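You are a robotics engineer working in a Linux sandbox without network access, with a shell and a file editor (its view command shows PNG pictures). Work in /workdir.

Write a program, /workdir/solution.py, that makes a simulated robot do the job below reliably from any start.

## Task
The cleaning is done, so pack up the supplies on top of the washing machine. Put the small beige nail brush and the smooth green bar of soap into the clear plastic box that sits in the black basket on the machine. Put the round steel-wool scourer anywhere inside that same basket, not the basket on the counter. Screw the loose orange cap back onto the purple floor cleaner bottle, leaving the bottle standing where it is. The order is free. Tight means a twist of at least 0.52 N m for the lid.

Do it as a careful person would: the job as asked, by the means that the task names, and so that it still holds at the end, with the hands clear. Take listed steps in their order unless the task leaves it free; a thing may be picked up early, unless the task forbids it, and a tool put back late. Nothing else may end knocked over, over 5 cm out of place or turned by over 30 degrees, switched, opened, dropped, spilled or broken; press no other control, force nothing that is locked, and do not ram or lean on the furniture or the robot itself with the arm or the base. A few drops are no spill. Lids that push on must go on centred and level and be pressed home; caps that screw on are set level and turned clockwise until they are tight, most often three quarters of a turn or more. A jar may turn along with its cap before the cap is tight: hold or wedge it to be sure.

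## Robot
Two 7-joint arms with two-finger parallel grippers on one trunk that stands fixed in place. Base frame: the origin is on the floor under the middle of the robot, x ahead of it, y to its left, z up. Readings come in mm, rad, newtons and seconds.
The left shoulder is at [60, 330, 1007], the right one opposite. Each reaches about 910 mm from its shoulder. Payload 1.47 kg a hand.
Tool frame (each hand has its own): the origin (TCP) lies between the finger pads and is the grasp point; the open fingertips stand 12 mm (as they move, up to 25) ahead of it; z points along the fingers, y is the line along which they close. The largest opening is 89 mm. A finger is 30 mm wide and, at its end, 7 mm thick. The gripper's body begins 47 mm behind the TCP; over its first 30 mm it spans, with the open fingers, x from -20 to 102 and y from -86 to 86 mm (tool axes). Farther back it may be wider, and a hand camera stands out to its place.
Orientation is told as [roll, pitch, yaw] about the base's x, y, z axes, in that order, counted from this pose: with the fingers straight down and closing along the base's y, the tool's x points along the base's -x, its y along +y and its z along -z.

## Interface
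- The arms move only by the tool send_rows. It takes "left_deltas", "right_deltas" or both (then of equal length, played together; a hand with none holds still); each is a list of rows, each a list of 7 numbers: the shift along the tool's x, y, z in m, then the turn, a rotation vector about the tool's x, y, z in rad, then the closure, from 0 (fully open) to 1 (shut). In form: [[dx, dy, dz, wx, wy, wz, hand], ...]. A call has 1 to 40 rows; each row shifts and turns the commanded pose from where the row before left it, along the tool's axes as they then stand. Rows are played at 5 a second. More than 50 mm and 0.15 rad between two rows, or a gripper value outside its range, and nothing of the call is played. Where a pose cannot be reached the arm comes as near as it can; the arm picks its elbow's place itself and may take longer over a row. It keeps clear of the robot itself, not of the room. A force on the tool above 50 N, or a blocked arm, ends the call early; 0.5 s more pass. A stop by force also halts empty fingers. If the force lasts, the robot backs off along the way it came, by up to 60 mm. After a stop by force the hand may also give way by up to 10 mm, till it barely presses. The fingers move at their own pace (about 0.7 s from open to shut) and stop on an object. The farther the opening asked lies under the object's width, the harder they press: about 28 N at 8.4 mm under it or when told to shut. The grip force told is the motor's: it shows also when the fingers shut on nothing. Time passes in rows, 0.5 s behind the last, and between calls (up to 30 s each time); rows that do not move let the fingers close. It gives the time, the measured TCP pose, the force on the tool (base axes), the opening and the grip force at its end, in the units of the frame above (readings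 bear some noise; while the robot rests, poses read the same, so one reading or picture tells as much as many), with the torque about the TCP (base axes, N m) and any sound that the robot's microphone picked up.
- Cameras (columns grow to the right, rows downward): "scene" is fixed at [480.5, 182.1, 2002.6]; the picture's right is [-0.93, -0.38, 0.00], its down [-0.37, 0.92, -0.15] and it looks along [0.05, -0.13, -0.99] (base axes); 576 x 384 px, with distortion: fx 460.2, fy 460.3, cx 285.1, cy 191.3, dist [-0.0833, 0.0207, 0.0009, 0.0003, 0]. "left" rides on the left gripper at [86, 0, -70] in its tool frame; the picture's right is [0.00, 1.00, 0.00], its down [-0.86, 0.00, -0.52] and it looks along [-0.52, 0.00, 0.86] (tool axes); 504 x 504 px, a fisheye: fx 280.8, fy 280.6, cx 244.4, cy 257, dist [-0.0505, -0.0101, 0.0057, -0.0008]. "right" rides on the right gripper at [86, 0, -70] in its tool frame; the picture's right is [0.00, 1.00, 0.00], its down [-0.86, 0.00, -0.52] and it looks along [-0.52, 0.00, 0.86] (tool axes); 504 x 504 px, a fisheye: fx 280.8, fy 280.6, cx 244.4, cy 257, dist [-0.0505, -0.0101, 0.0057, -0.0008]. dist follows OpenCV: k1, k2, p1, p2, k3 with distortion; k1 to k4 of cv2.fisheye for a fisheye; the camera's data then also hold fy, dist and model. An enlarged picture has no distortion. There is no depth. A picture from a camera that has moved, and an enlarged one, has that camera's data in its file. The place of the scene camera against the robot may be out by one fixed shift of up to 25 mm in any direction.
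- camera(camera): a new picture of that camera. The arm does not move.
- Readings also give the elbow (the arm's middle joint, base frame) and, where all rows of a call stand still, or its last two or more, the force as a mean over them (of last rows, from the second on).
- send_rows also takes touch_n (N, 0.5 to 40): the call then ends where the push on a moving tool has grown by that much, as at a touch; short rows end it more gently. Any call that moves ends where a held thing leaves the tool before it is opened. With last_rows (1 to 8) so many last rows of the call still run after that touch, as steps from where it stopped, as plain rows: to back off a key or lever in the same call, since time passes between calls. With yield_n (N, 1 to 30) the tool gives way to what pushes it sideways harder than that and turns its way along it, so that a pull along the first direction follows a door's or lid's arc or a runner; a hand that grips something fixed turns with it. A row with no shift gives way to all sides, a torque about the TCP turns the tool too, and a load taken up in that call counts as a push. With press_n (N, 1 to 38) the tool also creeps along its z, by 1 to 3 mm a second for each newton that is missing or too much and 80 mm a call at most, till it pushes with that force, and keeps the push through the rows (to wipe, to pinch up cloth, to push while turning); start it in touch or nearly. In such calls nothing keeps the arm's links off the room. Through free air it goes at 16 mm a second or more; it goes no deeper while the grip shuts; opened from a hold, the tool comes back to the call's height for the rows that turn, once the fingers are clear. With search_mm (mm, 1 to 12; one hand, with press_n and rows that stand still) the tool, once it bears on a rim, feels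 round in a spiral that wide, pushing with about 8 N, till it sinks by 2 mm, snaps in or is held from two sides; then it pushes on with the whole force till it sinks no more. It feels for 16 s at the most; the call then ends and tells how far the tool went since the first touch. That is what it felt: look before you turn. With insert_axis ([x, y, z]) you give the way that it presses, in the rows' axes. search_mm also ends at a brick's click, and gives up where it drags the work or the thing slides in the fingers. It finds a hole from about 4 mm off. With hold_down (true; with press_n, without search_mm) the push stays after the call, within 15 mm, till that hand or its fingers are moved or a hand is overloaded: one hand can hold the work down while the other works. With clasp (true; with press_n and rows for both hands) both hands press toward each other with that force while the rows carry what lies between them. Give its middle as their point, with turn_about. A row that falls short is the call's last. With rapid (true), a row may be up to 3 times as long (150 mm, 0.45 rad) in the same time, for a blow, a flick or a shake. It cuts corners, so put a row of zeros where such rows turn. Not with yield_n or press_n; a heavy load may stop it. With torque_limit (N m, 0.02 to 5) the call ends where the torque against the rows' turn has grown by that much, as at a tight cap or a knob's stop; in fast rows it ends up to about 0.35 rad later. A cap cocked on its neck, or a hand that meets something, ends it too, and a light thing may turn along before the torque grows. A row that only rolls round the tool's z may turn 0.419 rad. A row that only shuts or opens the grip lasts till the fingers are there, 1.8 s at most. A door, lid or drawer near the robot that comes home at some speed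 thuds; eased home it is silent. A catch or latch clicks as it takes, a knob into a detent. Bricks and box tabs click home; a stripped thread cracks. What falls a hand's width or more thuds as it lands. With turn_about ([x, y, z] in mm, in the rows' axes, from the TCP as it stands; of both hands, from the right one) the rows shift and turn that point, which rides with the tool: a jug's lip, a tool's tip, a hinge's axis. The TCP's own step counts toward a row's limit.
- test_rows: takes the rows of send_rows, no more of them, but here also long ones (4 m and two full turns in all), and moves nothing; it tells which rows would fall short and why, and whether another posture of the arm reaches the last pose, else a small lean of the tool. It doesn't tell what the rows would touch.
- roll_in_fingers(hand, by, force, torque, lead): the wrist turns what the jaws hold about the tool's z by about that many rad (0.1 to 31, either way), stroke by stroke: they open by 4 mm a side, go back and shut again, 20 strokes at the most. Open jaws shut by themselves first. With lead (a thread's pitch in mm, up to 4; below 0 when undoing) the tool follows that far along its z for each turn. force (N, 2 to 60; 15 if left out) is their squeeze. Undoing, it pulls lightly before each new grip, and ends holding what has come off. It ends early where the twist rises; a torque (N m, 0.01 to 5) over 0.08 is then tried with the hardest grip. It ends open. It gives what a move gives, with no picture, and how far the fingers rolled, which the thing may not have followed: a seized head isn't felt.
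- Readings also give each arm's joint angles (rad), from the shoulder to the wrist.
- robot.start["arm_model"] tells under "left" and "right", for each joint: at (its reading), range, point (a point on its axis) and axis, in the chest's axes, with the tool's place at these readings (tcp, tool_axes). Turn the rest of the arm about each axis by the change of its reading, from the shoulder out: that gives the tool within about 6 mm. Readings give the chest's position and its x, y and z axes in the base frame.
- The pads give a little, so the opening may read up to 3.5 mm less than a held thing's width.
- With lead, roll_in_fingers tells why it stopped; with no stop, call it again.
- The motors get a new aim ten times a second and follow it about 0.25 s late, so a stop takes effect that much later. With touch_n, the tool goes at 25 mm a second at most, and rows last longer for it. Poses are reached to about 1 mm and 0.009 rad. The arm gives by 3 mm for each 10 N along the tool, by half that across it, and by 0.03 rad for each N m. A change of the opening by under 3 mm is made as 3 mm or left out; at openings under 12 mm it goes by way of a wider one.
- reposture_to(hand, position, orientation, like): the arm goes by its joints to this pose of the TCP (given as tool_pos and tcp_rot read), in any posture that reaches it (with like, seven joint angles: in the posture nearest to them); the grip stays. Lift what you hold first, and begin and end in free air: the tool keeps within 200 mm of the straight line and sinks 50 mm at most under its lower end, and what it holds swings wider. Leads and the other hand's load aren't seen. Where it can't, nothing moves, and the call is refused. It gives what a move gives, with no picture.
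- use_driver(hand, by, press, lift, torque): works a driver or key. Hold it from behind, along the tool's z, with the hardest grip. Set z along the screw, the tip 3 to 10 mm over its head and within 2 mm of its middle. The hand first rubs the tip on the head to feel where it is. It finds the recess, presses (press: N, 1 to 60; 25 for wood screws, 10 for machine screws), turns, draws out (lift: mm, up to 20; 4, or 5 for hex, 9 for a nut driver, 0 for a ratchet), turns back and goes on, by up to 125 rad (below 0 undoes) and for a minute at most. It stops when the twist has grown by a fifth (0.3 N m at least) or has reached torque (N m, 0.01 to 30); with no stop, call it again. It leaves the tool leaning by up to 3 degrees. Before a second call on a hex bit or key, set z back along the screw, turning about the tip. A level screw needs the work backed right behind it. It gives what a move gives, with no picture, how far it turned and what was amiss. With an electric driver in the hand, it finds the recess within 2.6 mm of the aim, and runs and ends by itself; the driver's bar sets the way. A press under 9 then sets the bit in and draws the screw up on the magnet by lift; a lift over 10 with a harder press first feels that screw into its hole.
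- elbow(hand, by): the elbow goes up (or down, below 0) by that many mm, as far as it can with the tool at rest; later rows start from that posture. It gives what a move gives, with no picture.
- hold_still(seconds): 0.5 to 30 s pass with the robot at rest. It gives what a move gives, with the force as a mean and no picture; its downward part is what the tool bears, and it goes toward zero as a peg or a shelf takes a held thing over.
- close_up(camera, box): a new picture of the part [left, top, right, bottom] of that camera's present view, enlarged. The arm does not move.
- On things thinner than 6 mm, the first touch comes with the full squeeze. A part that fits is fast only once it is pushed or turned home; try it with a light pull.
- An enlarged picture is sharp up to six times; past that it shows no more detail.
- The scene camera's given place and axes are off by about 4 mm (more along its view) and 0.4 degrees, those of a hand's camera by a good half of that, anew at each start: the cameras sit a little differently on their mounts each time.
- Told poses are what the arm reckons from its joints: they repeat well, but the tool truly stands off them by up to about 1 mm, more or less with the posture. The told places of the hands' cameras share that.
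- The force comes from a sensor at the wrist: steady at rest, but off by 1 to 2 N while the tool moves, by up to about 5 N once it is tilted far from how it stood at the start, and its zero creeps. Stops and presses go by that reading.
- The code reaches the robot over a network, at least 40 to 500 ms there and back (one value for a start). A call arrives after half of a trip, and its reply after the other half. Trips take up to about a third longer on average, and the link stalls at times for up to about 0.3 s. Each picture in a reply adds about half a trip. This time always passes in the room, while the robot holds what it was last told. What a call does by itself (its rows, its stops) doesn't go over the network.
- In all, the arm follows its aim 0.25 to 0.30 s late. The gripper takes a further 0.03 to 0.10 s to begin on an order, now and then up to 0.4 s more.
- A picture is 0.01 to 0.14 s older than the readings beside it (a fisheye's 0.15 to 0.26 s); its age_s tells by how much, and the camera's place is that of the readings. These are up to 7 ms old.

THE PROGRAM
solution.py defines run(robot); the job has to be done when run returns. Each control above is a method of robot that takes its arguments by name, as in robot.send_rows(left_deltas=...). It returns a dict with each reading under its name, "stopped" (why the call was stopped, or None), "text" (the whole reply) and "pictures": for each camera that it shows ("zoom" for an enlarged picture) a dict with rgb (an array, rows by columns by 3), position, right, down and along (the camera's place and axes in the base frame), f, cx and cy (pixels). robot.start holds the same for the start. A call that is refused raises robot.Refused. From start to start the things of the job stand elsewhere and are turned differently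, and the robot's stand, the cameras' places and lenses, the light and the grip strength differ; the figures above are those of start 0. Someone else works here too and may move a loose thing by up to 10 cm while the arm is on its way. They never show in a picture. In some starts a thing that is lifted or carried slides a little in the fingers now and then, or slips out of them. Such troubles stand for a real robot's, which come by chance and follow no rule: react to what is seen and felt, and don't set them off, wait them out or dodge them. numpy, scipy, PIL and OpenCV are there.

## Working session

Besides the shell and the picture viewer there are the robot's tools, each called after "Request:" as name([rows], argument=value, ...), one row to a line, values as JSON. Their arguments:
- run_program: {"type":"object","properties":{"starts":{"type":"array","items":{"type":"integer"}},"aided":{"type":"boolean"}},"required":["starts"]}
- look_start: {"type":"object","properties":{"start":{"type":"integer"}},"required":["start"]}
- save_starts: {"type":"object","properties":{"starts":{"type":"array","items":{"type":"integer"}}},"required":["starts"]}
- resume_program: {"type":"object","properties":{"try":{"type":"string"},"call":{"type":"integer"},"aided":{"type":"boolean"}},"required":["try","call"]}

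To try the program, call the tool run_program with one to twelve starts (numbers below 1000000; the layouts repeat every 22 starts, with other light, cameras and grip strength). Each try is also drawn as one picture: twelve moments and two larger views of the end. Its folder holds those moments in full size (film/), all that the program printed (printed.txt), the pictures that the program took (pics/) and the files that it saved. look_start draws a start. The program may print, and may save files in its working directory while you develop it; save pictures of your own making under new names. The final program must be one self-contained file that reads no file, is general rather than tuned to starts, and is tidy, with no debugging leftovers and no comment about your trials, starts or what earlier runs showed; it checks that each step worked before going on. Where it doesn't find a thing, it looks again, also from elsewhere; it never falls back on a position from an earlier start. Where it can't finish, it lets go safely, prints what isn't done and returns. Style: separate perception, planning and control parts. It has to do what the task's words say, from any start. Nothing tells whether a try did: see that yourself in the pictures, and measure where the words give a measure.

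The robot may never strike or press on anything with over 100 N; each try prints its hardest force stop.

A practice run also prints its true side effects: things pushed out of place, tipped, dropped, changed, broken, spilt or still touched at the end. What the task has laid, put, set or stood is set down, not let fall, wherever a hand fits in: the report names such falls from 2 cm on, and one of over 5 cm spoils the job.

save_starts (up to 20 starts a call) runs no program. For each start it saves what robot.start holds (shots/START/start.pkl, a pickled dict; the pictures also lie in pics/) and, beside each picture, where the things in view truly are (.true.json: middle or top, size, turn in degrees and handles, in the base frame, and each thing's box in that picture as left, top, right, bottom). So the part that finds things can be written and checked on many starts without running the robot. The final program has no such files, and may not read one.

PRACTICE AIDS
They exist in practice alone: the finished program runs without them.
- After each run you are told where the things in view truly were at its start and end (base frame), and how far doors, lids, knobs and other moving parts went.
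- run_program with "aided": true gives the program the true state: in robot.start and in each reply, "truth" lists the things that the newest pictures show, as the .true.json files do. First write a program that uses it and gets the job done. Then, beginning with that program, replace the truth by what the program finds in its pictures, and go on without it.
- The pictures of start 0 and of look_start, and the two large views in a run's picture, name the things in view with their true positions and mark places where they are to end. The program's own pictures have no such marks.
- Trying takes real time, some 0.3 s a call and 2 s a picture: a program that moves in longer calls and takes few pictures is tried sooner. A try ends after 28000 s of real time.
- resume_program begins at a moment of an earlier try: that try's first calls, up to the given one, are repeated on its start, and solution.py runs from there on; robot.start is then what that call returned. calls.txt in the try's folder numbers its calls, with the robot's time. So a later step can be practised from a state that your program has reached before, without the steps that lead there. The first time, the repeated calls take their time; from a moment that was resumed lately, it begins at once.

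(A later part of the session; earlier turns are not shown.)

```bash
cd /workdir && cat src/e1_kinematics.py src/e2_world.py
```

```text
# ======================================================================================
# Planning: the robot's body
# ======================================================================================

OPEN_WIDTH = 88.8
RELEASE_PLAY = 6.0      # how much wider than a thing the fingers open to let it go
JOINT_MARGIN = 0.12     # the arm swings its elbow about once a joint nears its stop
LEAST_ELBOW_BEND = 0.68

# Balls that cover the right arm (the left is its mirror image): the number of joints that move
# the ball, its place from the shoulder with all joints at zero, and its radius.
ARM_BALLS = np.array([
    (0, 0, 0, -210, 63), (0, 0, 0, -130, 55), (1, 0, 0, -60, 50), (1, 0, 0, 0, 50), (1, 0, 45, 0, 50),
    (2, 0, 95, 0, 50), (2, 0, 95, 60, 44), (2, 0, 90, 120, 44), (2, 0, 45, 140, 46), (2, 0, 0, 165, 46),
    (3, 10, 0, 230, 46), (3, 52, 0, 293, 48), (3, 52, -40, 293, 48),
    (4, 52, -85, 293, 45), (4, 15, -88, 335, 40), (4, -20, -80, 385, 40), (4, -25, -40, 405, 40), (4, -25, 0, 425, 42),
    (5, -25, 0, 475, 42), (5, -25, -35, 500, 40), (5, -25, -75, 530, 34), (5, -25, -82, 580, 34), (5, -25, -68, 635, 44),
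    (6, -25, -20, 635, 42), (6, -25, 20, 635, 44), (6, -62, 5, 635, 44), (6, -101, 0, 630, 42), (6, -101, 0, 680, 40)], float)

# Balls that cover the gripper's body, the box on its back and its camera, in the tool frame.
HAND_BALLS = np.array(
    [(0, y, -66, 21) for y in (-32, -11, 11, 32)] + [(0, y, -88, 30) for y in (-23, 0, 23)]
    + [(0, y, -116, 37) for y in (-14, 14)] + [(0, 0, z, 39) for z in (-145, -168, -190)]
    + [(-47, y, z, 10) for y in (-9, 9) for z in (-85, -104)]
    + [(50, 0, -112, 8), (68, 0, -99, 9), (93, 0, -80, 20)], float)
CAMERA_IN_TOOL, CAMERA_SIGHT = np.array([86.0, 0.0, -70.0]), np.array([-0.52, 0.0, 0.86])


def tip_reach(width):
    """How far the fingertips stand ahead of the TCP at this opening; they swing on links."""
    return np.sqrt(57.7 ** 2 - (width / 2 - 8) ** 2) - 32.2


def hand_balls(width):
    """Balls that cover a gripper at this opening, in the tool frame; the fingers' come first."""
    behind = np.r_[2.5:40:6.0, 44:80:5.0]
    outward = np.interp(behind, (0, 7, 9, 40, 46, 60, 76), (7, 7, 13, 13, 17, 31, 45)) - 2.5
    fingers = [(x, side * (width / 2 + out), tip_reach(width) - back, 2.5)
               for back, out in zip(behind, outward) for x in (-12.5, 0, 12.5) for side in (-1, 1)]
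    return np.vstack([fingers, HAND_BALLS])


class Arm:
    """One arm's kinematics. Postures are arrays of seven joint angles, with any leading axes."""

    def __init__(self, start, hand):
        model = start["arm_model"][hand]
        chest_axes, chest = np.array(start["chest axes"]), np.array(start["chest position"])
        self.hand, self.side = hand, 1.0 if hand == "right" else -1.0
        self.limits = np.array(model["range"]) + (JOINT_MARGIN, -JOINT_MARGIN)
        self.limits[3, 0] = LEAST_ELBOW_BEND
        self.points = np.array(model["point"]) @ chest_axes + chest
        self.axes = unit(np.array(model["axis"]) @ chest_axes)
        self.tcp = np.array(model["tcp"]) @ chest_axes + chest
        self.tool_frame = Rotation.from_matrix((np.array(model["tool_axes"]) @ chest_axes).T).as_matrix()
        self.tcp, self.tool_frame, self.points, self.axes = self.chain(-np.array(model["at"]))
        self.shoulder = self.points[0]
        self.ball_link = ARM_BALLS[:, 0].astype(int)
        self.ball_home = self.shoulder + ARM_BALLS[:, 1:4] * (1, self.side, 1)

    def links(self, q):
        """Rotation and shift of each link, from the fixed base out to the hand."""
        spin = [np.broadcast_to(np.eye(3), q.shape[:-1] + (3, 3))]
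        shift = [np.zeros(q.shape[:-1] + (3,))]
        for joint in range(7):
            spin.append(spin[-1] @ turn(self.axes[joint], q[..., joint]))
            shift.append(shift[-1] + (spin[-2] - spin[-1]) @ self.points[joint])
        return np.stack(spin, -3), np.stack(shift, -2)

    def chain(self, q):
        """TCP, tool orientation, and a point on and the direction of each joint's axis."""
        spin, shift = self.links(q)
        points = np.einsum("...kij,kj->...ki", spin[..., :7, :, :], self.points) + shift[..., :7, :]
        axes = np.einsum("...kij,kj->...ki", spin[..., :7, :, :], self.axes)
        return spin[..., 7, :, :] @ self.tcp + shift[..., 7, :], spin[..., 7, :, :] @ self.tool_frame, points, axes

    def tool(self, q):
        return self.chain(q)[:2]

    def balls(self, q):
        """Centres of the balls that cover the arm up to its wrist."""
        spin, shift = self.links(q)
        return np.einsum("...kij,kj->...ki", spin[..., self.ball_link, :, :], self.ball_home) + shift[..., self.ball_link, :]

    def cover(self, q, gripper):
        """Balls (centre, radius) that cover the arm in one posture, and the gripper's balls on it."""
        gripper = coarse(gripper)
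        centres = np.vstack([self.balls(q), carried(gripper, *self.tool(q))])
        return np.column_stack([centres, np.r_[ARM_BALLS[:, 4], gripper[:, 3]]])

    def follow(self, q, position, axes, steps=4, hold_swivel=False):
        """Least joint motion from postures q (n, 7) to tool poses, as the arm itself follows rows."""
        q = q.copy()
        for step in range(steps + 1):
            tcp, frame, points, directions = self.chain(q)
            error = np.hstack([(position - tcp) / 300, rotation_between(frame, axes)])
            if step == steps:
                break
            jacobian = np.concatenate([np.cross(directions, tcp[:, None] - points) / 300, directions], 2)
            if hold_swivel:
                jacobian[:, 2] = 0
            gram = np.swapaxes(jacobian, 1, 2) @ jacobian + 1e-4 * np.eye(6)
            change = (jacobian @ np.linalg.solve(gram, error[..., None]))[..., 0]
            q += change / np.maximum(1, np.abs(change).max(1, keepdims=True) / 0.5)
        return q, np.abs(error).max(1) < 2e-3

    def allowed(self, q):
        return np.all((q > self.limits[:, 0]) & (q < self.limits[:, 1]), -1)

    def postures(self, position, axes, swivels=(0.0, -0.4, 0.4), wrists=((0.0, 1.4),)):
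        """Elbow-up postures that reach the given tool poses: (index of the pose, posture) as two arrays."""
        options = np.array([(swivel, *wrist) for swivel in swivels for wrist in wrists])
        index = np.repeat(np.arange(len(position)), len(options))
        options = np.tile(options, (len(position), 1))
        wrist = (position - 247 * axes[..., 2] - self.shoulder)[index]
        near = np.linalg.norm(wrist, axis=1) < 730
        index, options, wrist = index[near], options[near], wrist[near]
        if not len(index):
            return index, np.zeros((0, 7))
        q = np.zeros((len(index), 7))
        q[:, 0] = self.side * np.arctan2(wrist[:, 1], wrist[:, 0]) - 0.7 * options[:, 0]
        q[:, 1], q[:, 3] = 0.3, 1.4
        q[:, [2, 4, 5]] = options
        _, frame, _, directions = self.chain(q)
        wanted = axes[index][..., 0]
        q[:, 6] = np.arctan2((np.cross(frame[..., 0], wanted) * directions[:, 6]).sum(1), (frame[..., 0] * wanted).sum(1))
        q, reached = self.follow(q, position[index], axes[index], steps=14, hold_swivel=True)
        q = wrap(q)
        good = reached & self.allowed(q)
        return index[good], q[good]

    def trace(self, q, stops, step=22.0):
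        """Postures (n, samples, 7) along straight tool paths through stops, and which paths the arm can follow."""
        position, axes = self.tool(q)
        path, good = [q], np.ones(len(q), bool)
        for end, end_axes in stops:
            spin = rotation_between(axes, end_axes)
            count = int(np.ceil(max(np.linalg.norm(end - position, axis=-1).max() / step,
                                    np.linalg.norm(spin, axis=-1).max() / 0.15, 1)))
            for share in np.arange(1, count + 1) / count:
                q, reached = self.follow(q, position + share * (end - position),
                                         Rotation.from_rotvec(share * spin).as_matrix() @ axes, steps=3)
                good &= reached & self.allowed(q)
                path.append(q)
            position, axes = end, end_axes
        return np.stack(path, 1), good


# ======================================================================================
# Planning: obstacles and free moves
# ======================================================================================

ARM_MARGIN = 14.0       # always kept round the arm's links
HAND_MARGIN = 30.0      # kept round the hand and its load on moves through free air


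@dataclass
class World:
    """What is known of the scene."""
    machine: Place
    box: Place = None
    basket: Place = None     # its v axis points to the side where the cloth hangs
    bottle: Place = None
    things: dict = field(default_factory=dict)

    def in_basket(self, points):
        return outline_distance(*self.basket.local(points), *BASKET_RIM_HALF, BASKET_CORNER) < 0

    def in_box(self, points):
        return outline_distance(*self.box.local(points), *BOX_FLOOR_HALF, BOX_CORNER) < 0

    def support_z(self, points):
        """The height of what a thing would lie on here."""
        return BOX_FLOOR_Z if self.basket and self.in_basket(points) else TOP_Z

    def things_under(self, z):
        """The things that something set down at this height would lie on top of."""
        return [name for name, place in self.things.items() if place.z + SHAPES[name].height < z + 6]

    def move_box(self, box):
        """Take a new place for the box; the basket goes with it, and so does what lies in it if it has clearly moved."""
        def along(place):
            return place_of(*moved_with((place.point(0, 0, 0), turn(Z, place.yaw)), self.box, box), place.z)

        if apart(self.box, box) > 12:
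            self.things.update({name: along(place) for name, place in self.things.items() if self.in_basket(place.xy)})
        self.basket, self.box = along(self.basket), box

    def room_gap(self, points):
        """Distance from the walls, the counter beside the machine and the robot's camera mast."""
        u, v = self.machine.local(points)
        walls = np.minimum(MACHINE_HALF[0] + BACK_GAP - u, MACHINE_HALF[1] + SIDE_GAP - v)
        counter = np.maximum(np.maximum(v + MACHINE_HALF[1] + COUNTER_GAP, -MACHINE_HALF[0] - u), points[..., 2] - COUNTER_Z)
        return np.minimum(np.minimum(walls, counter), np.hypot(points[..., 0] + 150, points[..., 1]) - 60)

    def top_gap(self, points):
        """Distance from the machine; while the tall things on it are not found, it counts as that much higher."""
        height = TOP_Z if self.bottle and self.basket else NECK_Z
        return np.maximum(outline_distance(*self.machine.local(points), *MACHINE_HALF, 30.0), points[..., 2] - height)

    def basket_gap(self, points):
        u, v = self.basket.local(points)
        z = points[..., 2]
        wall = tub_wall_gap(u, v, z, BASKET_FLOOR_Z, BASKET_RIM_Z, BASKET_FLOOR_HALF, BASKET_RIM_HALF, BASKET_CORNER) - 4
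        wall -= CLOTH_BULGE * ((v > 0) & (np.abs(u) < CLOTH_HALF_LENGTH))
        handle_middle = (BASKET_HANDLE_REACH + BASKET_RIM_HALF[0]) / 2
        handles = np.maximum(outline_distance(np.abs(u) - handle_middle, v, BASKET_HANDLE_REACH - handle_middle, 62, 10),
                             np.abs(z - BASKET_RIM_Z + 8) - 10)
        return np.minimum(wall, handles)

    def box_gap(self, points):
        u, v = self.box.local(points)
        floor_half = np.add(BOX_FLOOR_HALF, 2)
        return tub_wall_gap(u, v, points[..., 2], BOX_FLOOR_Z, BOX_RIM_Z, floor_half, BOX_RIM_HALF, BOX_CORNER) - 2

    def bottle_gap(self, points):
        u, v = self.bottle.local(points)
        height = points[..., 2] - TOP_Z
        half_u, half_v = (np.interp(height, BOTTLE_PROFILE[:, 0], BOTTLE_PROFILE[:, k]) for k in (1, 2))
        return above_or_beside(outline_distance(u, v, half_u, half_v, 0.9 * half_v), points[..., 2] - NECK_Z - 6)

    def thing_gap(self, name, points):
        place, shape = self.things[name], SHAPES[name]
        beside = outline_distance(*place.local(points), shape.length / 2, shape.width / 2, shape.corner)
        return above_or_beside(beside, points[..., 2] - place.z - shape.height)

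    def gap(self, points, ignore=()):
        """Distance of points from the nearest obstacle that is not named in ignore."""
        gap = self.room_gap(points)
        if "top" not in ignore:
            gap = np.minimum(gap, self.top_gap(points))
        low = points[..., 2] < NECK_Z + 120
        near, gaps = points[low], [gap[low]]
        for name, measure in (("basket", self.basket_gap), ("box", self.box_gap), ("bottle", self.bottle_gap)):
            if getattr(self, name) is not None and name not in ignore:
                gaps.append(measure(near))
        gaps += [self.thing_gap(name, near) for name in self.things if name not in ignore]
        gap[low] = np.min(gaps, 0)
        return gap


def above_or_beside(beside, above):
    return np.hypot(np.maximum(beside, 0), np.maximum(above, 0)) + np.minimum(np.maximum(beside, above), 0)


def tub_wall_gap(u, v, z, floor_z, rim_z, floor_half, rim_half, corner):
    """Distance from the middle of the flaring wall of an open tub."""
    half_u, half_v = (np.interp(z, (floor_z, rim_z), (floor_half[k], rim_half[k])) for k in (0, 1))
    return np.hypot(outline_distance(u, v, half_u, half_v, corner), np.maximum(z - rim_z, 0))


def carried(balls, position, axes):
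    """Base-frame centres of tool-frame balls at the given tool poses."""
    return position[..., None, :] + balls[:, :3] @ np.swapaxes(axes, -1, -2)


def ball_gap(centres, radii, other_centres, other_radii):
    """Least distance between two sets of balls."""
    squared = ((centres ** 2).sum(-1)[..., :, None] + (other_centres ** 2).sum(-1)[..., None, :]
               - 2 * centres @ np.swapaxes(other_centres, -1, -2))
    return (np.sqrt(np.maximum(squared, 0)) - radii[:, None] - other_radii).min((-1, -2))


def coarse(balls):
    """Fewer and larger balls for checks of the robot against itself."""
    small = balls[balls[:, 3] < 8][::7] + (0, 0, 0, 9)
    return np.vstack([small, balls[balls[:, 3] >= 8]])


class Space:
    """The free space of one arm, with the other arm standing still where its balls are given."""

    def __init__(self, world, arm, other_balls=None):
        self.world, self.arm, self.other = world, arm, other_balls

    def hand_gap(self, position, axes, balls, ignore=()):
        """Clearance of what rides on the tool (balls in the tool frame) from the scene."""
        return (self.world.gap(carried(balls, position, axes), ignore) - balls[:, 3]).min(-1)

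    def arm_gap(self, q, balls):
        """Clearance of the links from the scene, and of links and hand from the robot itself, less ARM_MARGIN."""
        link, radii = self.arm.ball_link, ARM_BALLS[:, 4]
        links, balls = self.arm.balls(q), coarse(balls)
        hand = carried(balls, *self.arm.tool(q))
        moving, inner, outer = link > 1, link < 3, link > 5
        gap = (self.world.gap(links[..., moving, :]) - radii[moving]).min(-1)
        gap = np.minimum(gap, ball_gap(hand, balls[:, 3], links[..., link < 6, :], radii[link < 6]) + 8)
        gap = np.minimum(gap, ball_gap(links[..., outer, :], radii[outer], links[..., inner, :], radii[inner]))
        own, own_radii = np.concatenate([links[..., moving, :], hand], -2), np.r_[radii[moving], balls[:, 3]]
        if self.other is not None:
            gap = np.minimum(gap, ball_gap(own, own_radii, self.other[:, :3], self.other[:, 3]))
        return gap - ARM_MARGIN


class Router:
    """Finds straight joint moves through free air from one posture to another."""

    def __init__(self, space, start, goal, balls, over_machine):
        self.space, self.balls, self.over_machine = space, balls, over_machine
        self.ends = np.array([start, goal])
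        self.end_slack = self.slack(self.ends)

    def slack(self, q):
        """Room to spare for the hand, for the links, and before a load would hang beyond the machine's edge."""
        position, axes = self.space.arm.tool(q)
        inside = -outline_distance(*self.space.world.machine.local(position), *MACHINE_HALF, 30.0)
        return np.stack([self.space.hand_gap(position, axes, self.balls) - HAND_MARGIN, self.space.arm_gap(q, self.balls) - 6,
                         inside - 30 if self.over_machine else np.zeros(len(q))], -1)

    def clear(self, q):
        """Which postures are free; next to an end that is itself tight, less room will do."""
        least = self.end_slack[:, None] + 25 * joint_distance(self.ends[:, None], q)[..., None]
        return np.all(self.slack(q) >= np.minimum(least.min(0), 0) - 3, -1)

    def line(self, a, b):
        return np.linspace(a, b, int(np.ceil(np.abs(b - a) @ (700, 700, 450, 500, 280, 280, 110) / 22)) + 2)

    def free(self, a, b):
        q = self.line(a, b)
        return bool(self.clear(q[::6]).all() and self.clear(q).all())

    def route(self):
        """The postures to go through after the start, or None."""
        start, goal = self.ends
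        if self.free(start, goal):
            return self.legs([start, goal])
        ways = [self.shortened(way) for way in itertools.islice(self.ways(), 12)]
        return self.legs(min(ways, key=lambda way: joint_distance(way[:-1], way[1:]).sum())) if ways else None

    def ways(self, attempts=300):
        """Grow a tree of free moves from each end, and yield a way whenever the trees meet."""
        start, goal = self.ends
        random = np.random.default_rng(0)
        trees = [[[start]], [[goal]]]       # each node is the way to it from its tree's root
        for attempt in range(attempts):
            tree, other = trees[attempt % 2], trees[1 - attempt % 2]
            target = start + random.uniform(-0.1, 1.1, 7) * (goal - start) + random.normal(size=7) * (0.3, 0.3, 0.2, 0.4, 0.3, 0.3, 0.4)
            target = np.clip(target, *self.space.arm.limits.T)
            way = min(tree, key=lambda way: joint_distance(way[-1], target))
            q = self.line(way[-1], target)[:50]
            steps = np.argmin(np.r_[self.clear(q), False]) * 3 // 4
            if steps >= 2:
                way = way + [q[steps]]
                tree.append(way)
                link = min(other, key=lambda link: joint_distance(link[-1], way[-1]))
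                if self.free(way[-1], link[-1]):
                    yield link + way[::-1] if attempt % 2 else way + link[::-1]

    def shortened(self, way):
        """The same way without the postures that can be left out."""
        kept = [0]
        while kept[-1] < len(way) - 1:
            at = kept[-1]
            kept.append(next(k for k in range(len(way) - 1, at, -1) if k == at + 1 or self.free(way[at], way[k])))
        return np.array(way)[kept]

    def legs(self, way):
        """The way's postures after the first, with more put in where the tool would bow or dip more than the arm allows."""
        postures = []
        for a, b in zip(way[:-1], way[1:]):
            tool = self.space.arm.tool(np.linspace(a, b, 12))[0]
            bow = np.linalg.norm(tool - np.linspace(tool[0], tool[-1], 12), axis=1).max()
            dip = tool[[0, -1], 2].min() - tool[:, 2].min()
            postures += self.legs([a, (a + b) / 2, b]) if bow > 130 or dip > 30 else [b]
        return postures


def joint_distance(a, b):
    return np.linalg.norm((b - a) * (1.5, 1.5, 1.0, 1.2, 0.8, 0.8, 0.3), axis=-1)
```

```bash
cd /workdir && cat src/e3_carry.py src/e4_bottle.py
```

```text
# ======================================================================================
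# Planning: taking things and setting them down
# ======================================================================================

PITCHES = np.radians((0, 10, -10, 20, -20, 30, 40))
ROLLS = np.radians((0, 7, -7, 14, -14, 21, -21))
WRIST_BEHIND_TCP, WRIST_REACH = 247.0, 728.0


@dataclass(eq=False)
class Reach:
    """A way in to a tool pose: the posture to start from in free air, and the straight legs from there."""
    entry: np.ndarray
    stops: list
    final: np.ndarray
    cost: float = 0.0
    opening: float = OPEN_WIDTH     # of the empty hand on those legs


@dataclass
class Grip:
    """How a thing sits in the fingers: the middle of its underside and its axes, in the tool frame."""
    name: str
    foot: np.ndarray
    axes: np.ndarray

    @classmethod
    def planned(cls, name, pitch):
        """Across the thing's width, with the fingertips a little over what it lies on."""
        shape, tool = SHAPES[name], tool_axes(0.0, pitch)
        height = shape.tip_height + tip_reach(shape.width) * np.cos(pitch) + 12 * abs(np.sin(pitch))
        tcp = shape.grip_height * Z - tool[:, 2] * (height - shape.grip_height) / np.cos(pitch)
        return cls(name, -tool.T @ tcp, tool.T)

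    @property
    def middle(self):
        return self.foot + self.axes[:, 2] * SHAPES[self.name].height / 2

    def thing_pose(self, position, axes):
        """Where the thing's underside and its axes are when the tool is at this pose."""
        return position + axes @ self.foot, axes @ self.axes

    def tool_poses(self, foot, axes):
        """Where the tool is when the thing's underside is at foot and its axes are as given."""
        tool = axes @ self.axes.T
        return foot - tool @ self.foot, tool

    def load(self):
        """Balls that cover the thing's sides, in the tool frame."""
        shape, radius = SHAPES[self.name], 3.0
        rim, _ = outline(shape.length / 2 - radius, shape.width / 2 - radius, shape.corner - radius, 11.0)
        centres = np.vstack([np.column_stack([rim, np.full(len(rim), z)]) for z in (radius, shape.height - radius)])
        return np.column_stack([self.foot + centres @ self.axes.T, np.full(len(centres), radius)])

    def balls(self, extra_opening=0.0):
        """Balls that cover the gripper with its load."""
        return np.vstack([hand_balls(min(SHAPES[self.name].width + extra_opening, OPEN_WIDTH)), self.load()])


def crowding(gap):
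    """The cost of passing an obstacle this closely."""
    return 6 / (np.maximum(gap, -2) + 3)


def reaches_from_above(space, position, axes, cost, balls, in_basket, least_gap, ignore, now, tries=24):
    """Ways down to the cheapest of the given tool poses, the last leg of them straight down."""
    arm, ignore = space.arm, ("top", *ignore)
    rise, height = (66.0, 172.0) if in_basket else (50.0, 105.0)
    keep = np.linalg.norm(position + rise * Z - WRIST_BEHIND_TCP * axes[..., 2] - arm.shoulder, axis=1) < WRIST_REACH
    position, axes, cost = position[keep], axes[keep], cost[keep]
    # bulky parts are kept farther from obstacles than the fingers and their load
    padded = balls + np.outer(balls[:, 3] > 7, (0, 0, 0, 4))
    gap = space.hand_gap(position, axes, padded, ignore)
    order = np.argsort(cost + crowding(gap))
    order = order[gap[order] > least_gap]
    reaches = []
    for first in range(0, min(len(order), 12 * tries), tries):
        chosen = order[first:first + tries]
        index, q = arm.postures(position[chosen], axes[chosen])
        index = chosen[index]
        for retreat, lean in ((0, 0), (25, 0.1), (50, 0.2), (20, 0.3), (80, 0.1)):
            if not len(index):
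                break
            homeward = unit((arm.shoulder - position[index]) * (1, 1, 0))
            stops = [(position[index] + rise * Z, axes[index]),
                     (position[index] + height * Z + retreat * homeward,
                      Rotation.from_rotvec(lean * np.cross(Z, homeward)).as_matrix() @ axes[index])]
            path, good = arm.trace(q, stops)
            hand, links = np.full((2, len(q)), -np.inf)
            tools = arm.tool(path[good])
            hand[good] = space.hand_gap(*tools, padded, ignore).min(1)
            good &= hand > least_gap
            links[good] = space.arm_gap(path[good][:, ::-2], balls).min(1)
            good &= links > 0
            total = cost[index] + crowding(hand) + crowding(links + 8) + lean + 0.3 * np.abs(q[:, 2])
            total += 0.06 / (path[..., 3].min(1) - LEAST_ELBOW_BEND + 0.1)
            if now is not None:
                total += 0.5 * joint_distance(now, path[:, -1])
            reaches += [Reach(path[k, -1], [(stops[0][0][k], axes[index[k]]), (position[index[k]], axes[index[k]])], q[k], total[k])
                        for k in np.flatnonzero(good)]
            index, q = index[~good], q[~good]
        if len(reaches) >= 3:
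            break
    return sorted(reaches, key=lambda reach: reach.cost)


def poses_over(grip, spots):
    """Tool poses, and their costs, with the gripped thing on the spots (x, y, z, yaw, cost): either way round and rolled a little."""
    flips, rolls = np.array(list(itertools.product((0, np.pi), ROLLS))).T
    spots, flips, rolls = np.repeat(spots, len(rolls), 0), np.tile(flips, len(spots)), np.tile(rolls, len(spots))
    foot = spots[:, :3] + np.outer(0.4 * SHAPES[grip.name].width * np.abs(np.sin(rolls)), Z)
    position, axes = grip.tool_poses(foot, turn(Z, spots[:, 3] + flips) @ turn(X, rolls))
    return position, axes, spots[:, 4] + 9 * rolls ** 2 + 1.2 * np.abs(rolls)


def plan_picks(space, grip, now=None):
    """Ways to take a thing with this grip, best first."""
    place, shape = space.world.things[grip.name], SHAPES[grip.name]
    yaws = np.arange(12) * np.pi / 12 if shape.round else [place.yaw]
    position, axes, cost = poses_over(grip, np.array([(place.x, place.y, place.z, yaw, 0) for yaw in yaws]))
    for opening in np.minimum(shape.width + np.array([28, 16, 8]), OPEN_WIDTH):
        balls = hand_balls(opening)
        clear = (carried(balls, position, axes)[..., 2] - balls[:, 3]).min(1) > place.z + 2
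        reaches = reaches_from_above(space, position[clear], axes[clear], 2 * cost[clear], balls,
                                     space.world.in_basket(place.xy), 1.0, [grip.name], now)
        if reaches:
            return [replace(reach, opening=opening) for reach in reaches]
    return []


def plan_placings(space, grip, spots, now=None):
    """Ways to set the held thing down on one of the spots, best first."""
    if not len(spots):
        return []
    reaches = reaches_from_above(space, *poses_over(grip, spots), grip.balls(RELEASE_PLAY), space.world.in_basket(spots[0, :2]),
                                 -1.0, [grip.name, *space.world.things_under(spots[0, 2])], now)
    return [replace(reach, opening=SHAPES[grip.name].width + RELEASE_PLAY) for reach in reaches]


def can_follow(space, reach, now, stops, balls, ignore):
    """Whether corrected stops are near enough to those of a reach, and the arm gets through them freely from where it is."""
    (planned, planned_axes), (position, axes) = reach.stops[-1], stops[-1]
    if np.linalg.norm(position - planned) > 20 or np.linalg.norm(rotation_between(planned_axes, axes)) > 0.25:
        return False
    (path,), (good,) = space.arm.trace(now[None], stops)
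    return good and space.hand_gap(*space.arm.tool(path), balls, ("top", *ignore)).min() > -2 and space.arm_gap(path, balls).min() > -6


def plan_grip(space, name, spots):
    """The grip with which one arm best takes a thing and sets it down on one of the spots, or None."""
    options = []
    for pitch in PITCHES:
        grip = Grip.planned(name, pitch)
        picks = plan_picks(space, grip)
        placings = picks and plan_placings(space, grip, spots)
        if placings:
            options.append((picks[0].cost + placings[0].cost + 0.6 * abs(pitch), grip))
    return min(options, key=lambda option: option[0])[1] if options else None


def footprint_gaps(world, name, spots, ignore=()):
    """Clearance of a thing, were it lying on each of the spots."""
    load = Grip(name, np.zeros(3), np.eye(3)).load()
    return (world.gap(carried(load, spots[:, :3], turn(Z, spots[:, 3])), ("top", name, *ignore)) - load[:, 3]).min(-1)


def spot_grid(frame, us, vs, yaws, z):
    """Spots (x, y, z, yaw, cost) on a grid in a place's frame, and their coordinates in that frame."""
    u, v, yaw = np.array(list(itertools.product(us, vs, yaws))).T
    return np.column_stack([frame.point(u, v, z), frame.yaw + yaw, np.zeros(len(u))]), u, v, yaw


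def best_spots(spots, gap, least_gap, count):
    order = np.argsort(spots[:, 4] + crowding(gap))
    return spots[order[gap[order] > least_gap][:count]]


def box_spots(world, name, leave_room):
    """Spots on the box's floor; the first thing to go in keeps to one end."""
    spots, u, _, yaw = spot_grid(world.box, np.arange(-52, 53, 4), (-4, 0, 4), np.radians(np.arange(0, 180, 15)), BOX_FLOOR_Z)
    gap = footprint_gaps(world, name, spots)
    if leave_room:
        shape = SHAPES[name]
        extent = shape.corner + np.abs([np.cos(yaw), np.sin(yaw)]).T @ (shape.length / 2 - shape.corner, shape.width / 2 - shape.corner)
        spots[:, 4] = 0.06 * np.maximum(14 + extent - np.abs(u), 0)
        gap[np.abs(u) < extent] = -np.inf
    return best_spots(spots, gap, 0.5, 90)


def packing_spots(world, name):
    """Where a thing is to go. The room beside the box is too narrow for the scourer, so it is laid on what the box holds."""
    packed = [other for other in ("soap", "brush") if other != name and other in world.things and world.in_box(world.things[other].xy)]
    if name != "scourer" or not packed:
        return box_spots(world, name, name != "scourer" and not packed)
    spots, *_ = spot_grid(world.box, np.arange(-30, 31, 5), (0,), np.radians(np.arange(0, 180, 15)), BOX_FLOOR_Z + 32)
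    spots[:, 4] = 0.03 * np.abs(np.linalg.norm(spots[:, :2] - world.things[packed[0]].xy, axis=1) - 15)
    return spots


def relay_spots(world, name, shoulders):
    """Free spots on the machine's lid, those that are nearest to both shoulders first."""
    spots, *_ = spot_grid(world.machine, np.arange(-85, 120, 25), np.arange(-190, 200, 25), np.radians(np.arange(0, 180, 30)), TOP_Z)
    spots[:, 4] = np.max([np.linalg.norm(spots[:, :2] - shoulder[:2], axis=1) for shoulder in shoulders], 0) / 120
    gap = footprint_gaps(world, name, spots)
    u, v = world.machine.local(spots[:, :2])
    on_handle = outline_distance(u - LID_HANDLE[0], v - LID_HANDLE[1], *LID_HANDLE[2:4], 5.0) < SHAPES[name].length / 2 + 8
    gap[on_handle | world.in_basket(spots[:, :2])] = -np.inf
    return best_spots(spots, gap / 12, 2.5, 60)


def airy_reaches(space, position, axes):
    """Postures for those of the given tool poses that leave an open hand plenty of room, in their order."""
    _, q = space.arm.postures(position, axes, (0.0,))
    balls = hand_balls(OPEN_WIDTH)
    if len(q):
        q = q[(space.hand_gap(*space.arm.tool(q), balls) > 55) & (space.arm_gap(q, balls) > 4)]
    return [Reach(posture, [], posture) for posture in q]


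def plan_rests(space):
    """Ways to hold the hand high up beside its shoulder, out of the other arm's way and the scene camera's."""
    bearings = -space.arm.side * np.radians((60, 45, 30, 15, 0, -10, -20, -30))
    position = Place(*space.arm.shoulder[:2]).point(270 * np.cos(bearings), 270 * np.sin(bearings), 1290.0)
    return airy_reaches(space, position, tool_axes(bearings + np.pi))


def plan_lookouts(space, point, now):
    """Ways to aim the hand's camera at a point from high above, the nearest first."""
    axes = tool_axes(np.arange(8) * np.pi / 4)
    reaches = airy_reaches(space, point - axes @ (CAMERA_IN_TOOL + 480 * CAMERA_SIGHT), axes)
    return sorted(reaches, key=lambda reach: joint_distance(now, reach.entry))


# ======================================================================================
# Planning: one hand holds the bottle while the other screws the cap on
# ======================================================================================

SIDE_WRISTS = ((0.0, 1.4), (0.0, -0.6), (1.5, 1.0), (-1.5, 1.0), (2.6, 0.8), (-2.6, 0.8))
HOLD_OPENING, SCREWING_OPENING = 84.0, 58.0
CAP_HOVER, CAP_SINK = 38.0, 17.0    # the cap's edge over the neck while the hand looks, and under it once it is seated
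SCREWING_Z = NECK_Z + 12            # height of the TCP
STROKE = 1.6                        # how far the wrist may roll either way while it screws


def plan_bottle_holds(space):
    """Ways to take the bottle by its flat sides, best first."""
    bottle, arm = space.world.bottle, space.arm
    side, skew, dip, camera_up, height = np.array(list(itertools.product(
        (0, np.pi), np.radians((0, 11, -11)), np.radians((0, 15, 30, 45)), (0, 1), (110, 135, 155)))).T
    axes = np.where(camera_up[:, None, None] > 0, tool_axes(bottle.yaw + side + skew + np.pi, np.pi / 2 - dip),
                    tool_axes(bottle.yaw + side + skew, dip - np.pi / 2))
    position = bottle.point(0, 0, TOP_Z + height) - (14 + 30 * np.sin(dip) ** 2)[:, None] * unit(axes[..., 2] * (1, 1, 0))
    balls = hand_balls(HOLD_OPENING)
    fits = np.flatnonzero((space.hand_gap(position, axes, balls, ["bottle"]) > 8) & (space.hand_gap(position, axes, balls) > 1))
    index, q = arm.postures(position[fits], axes[fits], (0.0, -0.6, 0.6), SIDE_WRISTS)
    first = np.unique(np.round(q * 8), axis=0, return_index=True)[1]
    first = first[space.arm_gap(q[first], balls) > 0] if len(q) else first
    index, q = fits[index[first]], q[first]
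    cost = 0.6 * dip[index] + 4 * np.abs(skew[index]) + 0.3 * np.abs(q[:, 2]) + 0.01 * np.abs(height[index] - 130)
    reaches = []
    for back, up in ((80, 0), (55, 60), (20, 125)):
        if not len(q):
            break
        position_in, axes_in = position[index], axes[index]
        path, good = arm.trace(q, [(position_in - back * axes_in[..., 2] + up * Z, axes_in)], step=30.0)
        tools = arm.tool(path)
        gap = np.minimum(space.hand_gap(*tools, balls, ["bottle"]).min(1) - 8, space.arm_gap(path[:, ::-2], balls).min(1))
        good &= (gap > 0) & (space.hand_gap(*tools, balls).min(1) > 1)
        total = cost + crowding(gap) + 0.003 * up + 0.15 / (np.abs(path[..., 5]).min(1) + 0.05)
        reaches += [Reach(path[k, -1], [(position_in[k], axes_in[k])], q[k], total[k], HOLD_OPENING) for k in np.flatnonzero(good)]
        index, q, cost = index[~good], q[~good], cost[~good]
    return sorted(reaches, key=lambda reach: reach.cost)


def plan_screwings(space, grip):
    """Ways to hold the cap over the bottle's neck, each with the balls that the arm sweeps to seat it and screw it on."""
    arm, bottle = space.arm, space.world.bottle
    yaws = np.arange(12) * np.pi / 6
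    position, axes = grip.tool_poses(bottle.point(0, 0, NECK_Z + CAP_HOVER), turn(Z, yaws))
    index, q = arm.postures(position, axes, (0.0, -0.5, 0.5, -1.0, 1.0))
    keep = np.abs(q[:, 6]) + STROKE + 0.2 < arm.limits[6, 1]
    index, q = index[keep], q[keep]
    if not len(q):
        return []
    seated = position[index] - (CAP_HOVER + CAP_SINK) * Z
    path, good = arm.trace(q, [(seated, axes[index]), (bottle.point(0, 0, SCREWING_Z), tool_axes(yaws[index]))], step=40.0)
    balls, screwings = hand_balls(SCREWING_OPENING), []
    for k in np.flatnonzero(good):
        strokes = path[k, -1] + np.outer(np.linspace(-STROKE, STROKE, 11), np.eye(7)[6])
        swept = np.vstack([path[k, ::2], strokes])
        gap = min(space.arm_gap(swept, balls).min(), space.hand_gap(*arm.tool(swept), balls, ["bottle"]).min() - 8)
        if gap > 0:
            cover = np.vstack([arm.cover(p, balls) for p in (q[k], path[k, 2], path[k, -1])]
                              + [arm.cover(p, balls)[len(ARM_BALLS):] for p in strokes])
            cost = crowding(gap) + 0.3 * abs(q[k, 2]) + 0.05 * abs(q[k, 6])
            screwings.append((Reach(q[k], [], path[k, -1], cost, SCREWING_OPENING), cover))
    return screwings


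def plan_capping(world, grip, screwing_arm, holding_arm):
    """Pairs of ways for the screwing and the holding arm that keep clear of each other, best first."""
    holds = plan_bottle_holds(Space(world, holding_arm))[:250]
    if not holds:
        return []
    balls = hand_balls(HOLD_OPENING)
    covers = np.array([np.vstack([holding_arm.cover(q, balls) for q in (hold.entry, hold.final)]) for hold in holds])
    hold_costs, pairs = np.array([hold.cost for hold in holds]), []
    for screwing, cover in plan_screwings(Space(world, screwing_arm), grip):
        gap = ball_gap(covers[..., :3], covers[0, :, 3], cover[:, :3], cover[:, 3]) - ARM_MARGIN
        cost = screwing.cost + hold_costs + crowding(gap)
        pairs += [(cost[k], screwing, holds[k]) for k in np.flatnonzero(gap > 0)]
    return sorted(pairs, key=lambda pair: pair[0])


def plan_cap_grip(world, screwing_arm, holding_arm):
    """The most upright grip with which one arm takes the cap easily and can then screw it on, or None."""
    options = []
    for pitch in PITCHES:
        grip = Grip.planned("cap", pitch)
        options += [(pick.cost + 2 * abs(pitch), grip) for pick in plan_picks(Space(world, screwing_arm), grip)[:1]]
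    options.sort(key=lambda option: option[0])
    return next((grip for _, grip in options[:3] if plan_capping(world, grip, screwing_arm, holding_arm)), None)
```

```bash
cd /workdir && cat src/f1_control.py src/f2_skills.py src/z_run.py
```

```text
# ======================================================================================
# Control: the robot's calls
# ======================================================================================

class Body:
    """The robot's controls, with its latest readings. A call that is stopped when no stop was looked for is a trouble."""

    def __init__(self, robot):
        self.robot = robot
        self.readings = dict(robot.start)
        self.arms = {hand: Arm(robot.start, hand) for hand in HANDS}
        self.closure = dict.fromkeys(HANDS, 0.0)

    def call(self, control, may_stop=False, **arguments):
        try:
            reply = getattr(self.robot, control)(**arguments)
        except self.robot.Refused as refusal:
            raise Trouble(f"{control} was refused: {refusal}") from None
        self.readings.update(reply)
        if reply["stopped"] and not may_stop:
            raise Trouble(reply["stopped"])
        return reply

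    def pose(self, hand):
        axes = Rotation.from_euler("xyz", self.readings[f"{hand}_tcp_rot"]).as_matrix() @ FINGERS_DOWN
        return np.array(self.readings[f"{hand}_tool_pos"], float), axes

    def joints(self, hand):
        return np.array(self.readings[f"{hand}_joint angles"], float)

    def width(self, hand):
        return float(self.readings[f"{hand}_gripper_width"])

    def squeezes(self, hand):
        return self.readings[f"{hand}_finger_force"] > 3

    def balls(self, hand):
        """Balls (centre, radius) that cover one arm and its gripper as they stand."""
        return self.arms[hand].cover(self.joints(hand), hand_balls(self.width(hand)))

    def send(self, hand, rows, **options):
        """Play rows; tells whether they were cut short."""
        for first in range(0, len(rows), 40):
            batch = [[float(value) for value in row] for row in rows[first:first + 40]]
            if self.call("send_rows", **{f"{hand}_deltas": batch}, **options)["stopped"]:
                return True
        return False

    def glide(self, hand, stops, step=12.0, **options):
        """Move the tool in straight lines through the given poses."""
        position, axes = self.pose(hand)
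        rows = []
        for end, end_axes in stops:
            spin = axes.T @ rotation_between(axes, end_axes)
            count = int(np.ceil(max(np.linalg.norm(end - position) / step, np.linalg.norm(spin) / 0.08, 1)))
            for _ in range(count):
                rows.append([*(axes.T @ (end - position) / count / 1000), *(spin / count), self.closure[hand]])
                axes = axes @ Rotation.from_rotvec(spin / count).as_matrix()
            position = end
        return self.send(hand, rows, **options)

    def feel(self, hand, position, axes, step=3.0):
        """Move gently toward a pose till the tool touches something; gives how far short of the pose it is then."""
        touched = self.glide(hand, [(position, axes)], step, may_stop=True, touch_n=3)
        return float(np.linalg.norm(self.pose(hand)[0] - position)) if touched else 0.0

    def press_down(self, hand, **options):
        down = self.pose(hand)[1].T @ -Z
        self.send(hand, [[0, 0, 0, 0, 0, 0, self.closure[hand]]] * 5, may_stop=True, press_n=8, insert_axis=down.tolist(), **options)

    def set_opening(self, hand, *widths, rise=0.0):
        """Go through the given openings, rising by so much on the way."""
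        step = self.pose(hand)[1].T @ Z * rise / len(widths) / 1000
        closures = np.clip(1 - np.array(widths) / OPEN_WIDTH, 0, 1)
        self.closure[hand] = closures[-1]
        self.send(hand, [[*step, 0, 0, 0, closure] for closure in closures] + [[0, 0, 0, 0, 0, 0, closures[-1]]])

    def repose(self, hand, q):
        """Go to a posture by the joints."""
        position, axes = self.arms[hand].tool(q)
        self.call("reposture_to", hand=hand, position=position.tolist(), orientation=roll_pitch_yaw(axes), like=q.tolist())

    def roll(self, hand, **arguments):
        """Turn what is between the fingers; gives how far, and whether it ended at the twist asked for."""
        reply = self.call("roll_in_fingers", may_stop=True, hand=hand, force=20, **arguments)
        self.closure[hand] = 0.75 if self.squeezes(hand) else 1 - self.width(hand) / OPEN_WIDTH
        return abs(reply["fingers rolled"]), "rose to the torque" in (reply["stopped"] or "")


# ======================================================================================
# Control: the hands' skills
# ======================================================================================

LOOKS = 4               # how often a way in is planned anew because a look shows a change
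SQUEEZE = 12.0          # how far under a thing's width the opening is asked
BOTTLE_THICKNESS = 60.0
TIGHTENING_TWISTS = (0.7, 0.6, 0.6)     # N m; the lower ones are for fingers that slip at the first
THREAD_PITCH, LEAST_TURN = 3.0, 2.5     # a cap that binds after less of a turn is cocked


class Hands:
    """What the arms can do. It knows what each hand holds, and the way out for a hand that has gone in among the things."""

    def __init__(self, body, eyes):
        self.body, self.eyes, self.world = body, eyes, eyes.world
        self.grips, self.exits = {}, {}
        self.resting = set()

    def space(self, hand):
        return Space(self.world, self.body.arms[hand], self.body.balls(OTHER[hand]))

    def travel(self, hand, reaches):
        """Go through free air to the entry of the first reach that there is a way to, and give that reach."""
        grip, space = self.grips.get(hand), self.space(hand)
        balls = grip.balls() if grip else hand_balls(OPEN_WIDTH)
        for reach in itertools.islice((reach for reach in reaches if space.arm_gap(reach.entry, balls) > -4), 6):
            route = Router(space, self.body.joints(hand), reach.entry, balls, over_machine=bool(grip)).route()
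            if route:
                self.resting.discard(hand)
                for q in route:
                    self.body.repose(hand, q)
                return reach
        raise Trouble(f"the {hand} arm finds no way")

    def rest(self, hand):
        if hand not in self.resting:
            self.travel(hand, plan_rests(self.space(hand)))
            self.resting.add(hand)

    def enter(self, hand, reach, aim, ignore):
        """Follow a reach up to its last leg; before each leg aim() looks and corrects its stops. Gives the last stop, or None."""
        entry = self.body.pose(hand)
        self.exits[hand] = (reach.opening, [entry])
        for leg in range(len(reach.stops)):
            stops = aim()
            balls = self.grips[hand].balls(RELEASE_PLAY) if hand in self.grips else hand_balls(reach.opening)
            if not can_follow(self.space(hand), reach, self.body.joints(hand), stops, balls, ignore):
                self.withdraw(hand)
                return None
            if leg == 0 and hand not in self.grips:
                self.body.set_opening(hand, reach.opening)
            self.exits[hand] = (reach.opening, stops[-2::-1] + [entry])
            self.body.glide(hand, stops[:-1])
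        return stops[-1]

    def withdraw(self, hand):
        """Come out the way the hand went in; a hand that is not to carry anything lets go first."""
        if hand in self.exits:
            opening, way = self.exits[hand]
            if hand not in self.grips:
                self.body.set_opening(hand, *np.linspace(self.body.width(hand), opening, 4)[1:])
            height = self.body.pose(hand)[0][2]
            self.body.glide(hand, [stop for stop in way[:-1] if stop[0][2] > height] + way[-1:])
            del self.exits[hand]
        if hand not in self.grips and self.body.width(hand) < OPEN_WIDTH - 3:
            self.body.set_opening(hand, OPEN_WIDTH)

    def recover(self):
        """After a trouble: note what has been lost, and get the hands out from among the things, the last one in first."""
        self.body.call("hold_still", may_stop=True, seconds=1.0)
        self.grips = {hand: grip for hand, grip in self.grips.items() if self.body.squeezes(hand)}
        for hand in [*reversed(self.exits), *HANDS]:
            self.withdraw(hand)

    def require_load(self, hand):
        if not self.body.squeezes(hand):
            raise Trouble(f"the {self.grips[hand].name} has slipped out of the fingers")

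    def pick(self, hand, grip):
        name, body, world = grip.name, self.body, self.world

        def aim():
            if name in self.eyes.missing([name, "bottle"], [hand]):
                raise Trouble(f"the {name} is no longer there")
            return [moved_with(stop, planned, world.things[name]) for stop in reach.stops]

        for _ in range(LOOKS):
            planned = world.things[name]
            reach = self.travel(hand, plan_picks(self.space(hand), grip, body.joints(hand)))
            if goal := self.enter(hand, reach, aim, [name]):
                break
        else:
            raise Trouble(f"there is no room to take the {name}")
        short = body.feel(hand, *goal, step=5.0)
        if short > 11:
            raise Trouble(f"the fingers met something on their way down to the {name}")
        if short:
            body.glide(hand, [(goal[0] + (short + 2) * Z, goal[1])])
        width = SHAPES[name].width
        if name == "scourer":
            # it bulges in the grip: rising meanwhile keeps it from pressing on a button beneath
            body.set_opening(hand, width + 2)
            body.set_opening(hand, 68, 60, 52, 44, rise=6.0)
        else:
            body.set_opening(hand, width - SQUEEZE)
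        if not body.squeezes(hand) or body.width(hand) > width + 6:
            raise Trouble(f"the fingers did not get hold of the {name}")
        self.grips[hand] = grip
        del world.things[name]
        self.withdraw(hand)
        self.require_load(hand)

    def place(self, hand, find_spots):
        """Set the held thing down on one of the spots that find_spots(world, name) gives."""
        name, body, world, camera = self.grips[hand].name, self.body, self.world, self.eyes.cameras[hand]

        def aim():
            self.require_load(hand)
            camera.look()
            self.grips[hand] = self.eyes.check_grip(hand, self.grips[hand])
            if world.in_basket(spots[0, :2]) and not self.eyes.find(camera, "box"):
                raise Trouble("the box is no longer there")
            return [self.grips[hand].tool_poses(*moved_with(grip.thing_pose(*stop), box, world.box)) for stop in reach.stops]

        for _ in range(LOOKS):
            grip, box, spots = self.grips[hand], world.box, find_spots(world, name)
            reach = self.travel(hand, plan_placings(self.space(hand), grip, spots, body.joints(hand)))
            if goal := self.enter(hand, reach, aim, world.things_under(spots[0, 2])):
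                break
        else:
            raise Trouble(f"there is no room to set the {name} down")
        short = body.feel(hand, goal[0] - 36 * Z, goal[1]) - 36
        self.require_load(hand)
        if short > 14:
            raise Trouble(f"the {name} met something on its way down")
        world.things[name] = place_of(*self.grips.pop(hand).thing_pose(*body.pose(hand)), spots[0, 2])
        self.withdraw(hand)

    def hold_bottle(self, hand):
        """Bring a hand over the bottle's neck, and let the other one take hold of the bottle."""
        holder, body, world = OTHER[hand], self.body, self.world

        def aim():
            self.eyes.check_bottle()
            return [moved_with(stop, planned, world.bottle) for stop in hold.stops]

        for _ in range(LOOKS):
            self.rest(holder)
            planned = world.bottle
            pairs = plan_capping(world, self.grips.get(hand, Grip.planned("cap", 0.0)), body.arms[hand], body.arms[holder])
            hover = self.travel(hand, dict.fromkeys(screwing for _, screwing, _ in pairs))
            if self.eyes.missing(["bottle"], [hand, "scene", holder]):
                raise Trouble("the bottle is no longer there")
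            if apart(planned, world.bottle) < 10 and abs(twist(planned, world.bottle)) < 0.2:
                hold = self.travel(holder, [hold for _, screwing, hold in pairs if screwing is hover])
                if goal := self.enter(holder, hold, aim, []):
                    break
        else:
            raise Trouble("there is no room to hold the bottle")
        if body.feel(holder, *goal, step=5.0) > 15:
            raise Trouble("the fingers met something on their way to the bottle")
        body.set_opening(holder, BOTTLE_THICKNESS + 8)
        body.set_opening(holder, BOTTLE_THICKNESS - 10)
        if not body.squeezes(holder) or abs(body.width(holder) - BOTTLE_THICKNESS) > 8:
            raise Trouble("the fingers did not get hold of the bottle")
        self.exits[hand] = (hover.opening, [body.pose(hand)])

    def seat_cap(self, hand):
        """Set the held cap level on the neck, let it go there, and bring the fingers upright round it."""
        body, (opening, (hover,)) = self.body, self.exits[hand]

        def seated():
            self.require_load(hand)
            return grip.thing_pose(*body.pose(hand))[0][2] < NECK_Z - CAP_SINK / 2

        for _ in range(3):
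            self.require_load(hand)
            self.eyes.cameras[hand].look()
            grip = self.grips[hand] = self.eyes.check_grip(hand, self.grips[hand])
            x, y, _ = self.eyes.mouth(hand)
            yaw = place_of(*grip.thing_pose(*body.pose(hand)), NECK_Z).yaw
            position, axes = grip.tool_poses(np.array([x, y, NECK_Z + 8]), turn(Z, yaw))
            body.glide(hand, [(position + 20 * Z, axes), (position, axes)])
            self.exits[hand] = (opening, [(position + 20 * Z, axes), hover])
            body.feel(hand, position - (CAP_SINK + 16) * Z, axes)
            for search in ({}, {"search_mm": 5}):
                if not seated():
                    body.press_down(hand, **search)
            if seated():
                break
            body.glide(hand, self.exits[hand][1])
        else:
            raise Trouble("the cap does not go onto the neck")
        x, y, _ = self.grips.pop(hand).thing_pose(*body.pose(hand))[0]
        body.set_opening(hand, opening)
        body.glide(hand, [(np.array([x, y, SCREWING_Z]), tool_axes(yaw))], step=4.0)

    def tighten_cap(self, hand):
        """Turn the seated cap till it is tight; one that binds at once is taken off again."""
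        body, turned = self.body, 0.0
        for torque in TIGHTENING_TWISTS:
            rolled, tight = body.roll(hand, by=9.0, torque=torque, lead=THREAD_PITCH)
            turned += rolled
            if tight:
                break
        if not tight or turned < LEAST_TURN:
            body.roll(hand, by=-min(turned, 6.0) - 2.0, lead=-THREAD_PITCH)
            body.set_opening(hand, SHAPES["cap"].width - SQUEEZE)
            self.grips[hand] = Grip.planned("cap", 0.0)
        position, axes = body.pose(hand)
        self.exits[hand] = (SCREWING_OPENING, [(position + (CAP_HOVER + CAP_SINK) * Z, axes)])
        if hand in self.grips:
            raise Trouble("the cap does not screw on properly")


# ======================================================================================
# The job
# ======================================================================================

GOALS = {"cap": "the cap is not screwed tight on the bottle", "soap": "the soap is not in the box",
         "brush": "the nail brush is not in the box", "scourer": "the scourer is not in the basket"}
ATTEMPTS = 5
LOOKOUTS = ((-150, -150), (-150, 150), (100, -150), (100, 150))    # on the machine's top


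class Job:
    """The steps of the job, each of them checked and, where it went wrong, tried again."""

    def __init__(self, robot):
        self.body = Body(robot)
        self.eyes = Eyes(self.body)
        self.hands, self.world = Hands(self.body, self.eyes), self.eyes.world
        self.cap_tight = False

    def nearest_hands(self, place):
        return sorted(HANDS, key=lambda hand: np.linalg.norm(self.body.arms[hand].shoulder[:2] - place.xy))

    def seek(self, names, cameras=CAMERAS):
        """Look from where the cameras are, then with the arms out of the way, then from over each part of the machine."""
        names = self.eyes.missing(names, cameras)
        free = [hand for hand in HANDS if hand not in self.hands.grips]
        if names:
            for hand in free:
                self.hands.rest(hand)
            names = self.eyes.missing(names)
        for place in (self.world.machine.shifted(*lookout) for lookout in LOOKOUTS):
            for hand in [hand for hand in self.nearest_hands(place) if hand in free][:1] if names else []:
                lookouts = plan_lookouts(self.hands.space(hand), place.point(0, 0, TOP_Z), self.body.joints(hand))
                if lookouts:
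                    self.hands.travel(hand, lookouts)
                    names = self.eyes.missing(names, [hand])
                    self.hands.rest(hand)
        if names:
            raise Trouble(f"the {' and the '.join(names)} cannot be found")

    def relay_spots(self, world, name):
        return relay_spots(world, name, [arm.shoulder for arm in self.body.arms.values()])

    def take(self, name, hands, choose):
        """Pick a thing up with the first of the hands for which choose(hand) has a grip; gives that hand, or None."""
        for hand in hands:
            if grip := choose(hand):
                self.hands.rest(OTHER[hand])
                self.hands.pick(hand, grip)
                return hand
        return None

    def grip_for(self, name, find_spots):
        return lambda hand: plan_grip(Space(self.world, self.body.arms[hand]), name, find_spots(self.world, name))

    def fetch(self, name, goal, choose):
        """Get a thing into a hand that can bring it to its goal, if need be by way of a free spot on the machine."""
        hand = self.take(name, self.nearest_hands(goal), choose)
        if hand is None:
            helper = self.take(name, self.nearest_hands(self.world.things[name]), self.grip_for(name, self.relay_spots))
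            if helper:
                self.hands.place(helper, self.relay_spots)
                self.seek([name], [helper, "scene"])
                hand = self.take(name, self.nearest_hands(goal), choose)
        if hand is None:
            raise Trouble(f"neither hand can take the {name}")
        return hand

    def empty_hands(self):
        for hand in list(self.hands.grips):
            self.hands.place(hand, self.relay_spots)

    def packed(self, name):
        place = self.world.things.get(name)
        return place is not None and (self.world.in_basket if name == "scourer" else self.world.in_box)(place.xy)

    def pack(self, name):
        self.seek(["box", name])
        if not self.packed(name):
            hand = self.fetch(name, self.world.box, self.grip_for(name, packing_spots))
            self.hands.place(hand, packing_spots)
            self.seek([name], [hand, "scene"])
            if not self.packed(name):
                raise Trouble(GOALS[name])

    def screw_cap_on(self):
        arms = self.body.arms
        self.seek(["bottle", "cap"])
        hand = self.fetch("cap", self.world.bottle, lambda hand: plan_cap_grip(self.world, arms[hand], arms[OTHER[hand]]))
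        self.hands.hold_bottle(hand)
        self.hands.seat_cap(hand)
        self.hands.tighten_cap(hand)
        self.hands.withdraw(hand)
        self.hands.withdraw(OTHER[hand])
        if not (self.eyes.sees_cap_on(hand) or self.eyes.sees_cap_on(OTHER[hand])):
            raise Trouble("the cap is not to be seen on the bottle")

    def attempt(self, step, *arguments):
        """Try a step till it works, from a safe state each time; tells whether it did."""
        for attempt in range(ATTEMPTS):
            try:
                if attempt or self.hands.exits:
                    self.hands.recover()
                step(*arguments)
                return True
            except Trouble as trouble:
                print(f"Trouble: {trouble}")
        return False

    def do(self, name):
        self.empty_hands()
        self.screw_cap_on() if name == "cap" else self.pack(name)

    def finish(self):
        self.empty_hands()
        for hand in HANDS:
            self.hands.rest(hand)

    def work(self):
        """Do all that can be done; gives the names of what is left."""
        self.eyes.missing(["box"], ["scene"])
        self.eyes.missing(["bottle", *SHAPES], [*HANDS, "scene"])
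        if not self.attempt(self.seek, ["box", "bottle"]):
            return list(GOALS)
        left = [name for name in GOALS if not self.attempt(self.do, name)]
        self.attempt(self.finish)
        return left


def run(robot):
    try:
        left = Job(robot).work()
    except Trouble as trouble:
        print(f"Trouble: {trouble}")
        left = list(GOALS)
    print("Not done: " + "; ".join(GOALS[name] for name in left) if left else "All is packed, and the cap is tight.")
```

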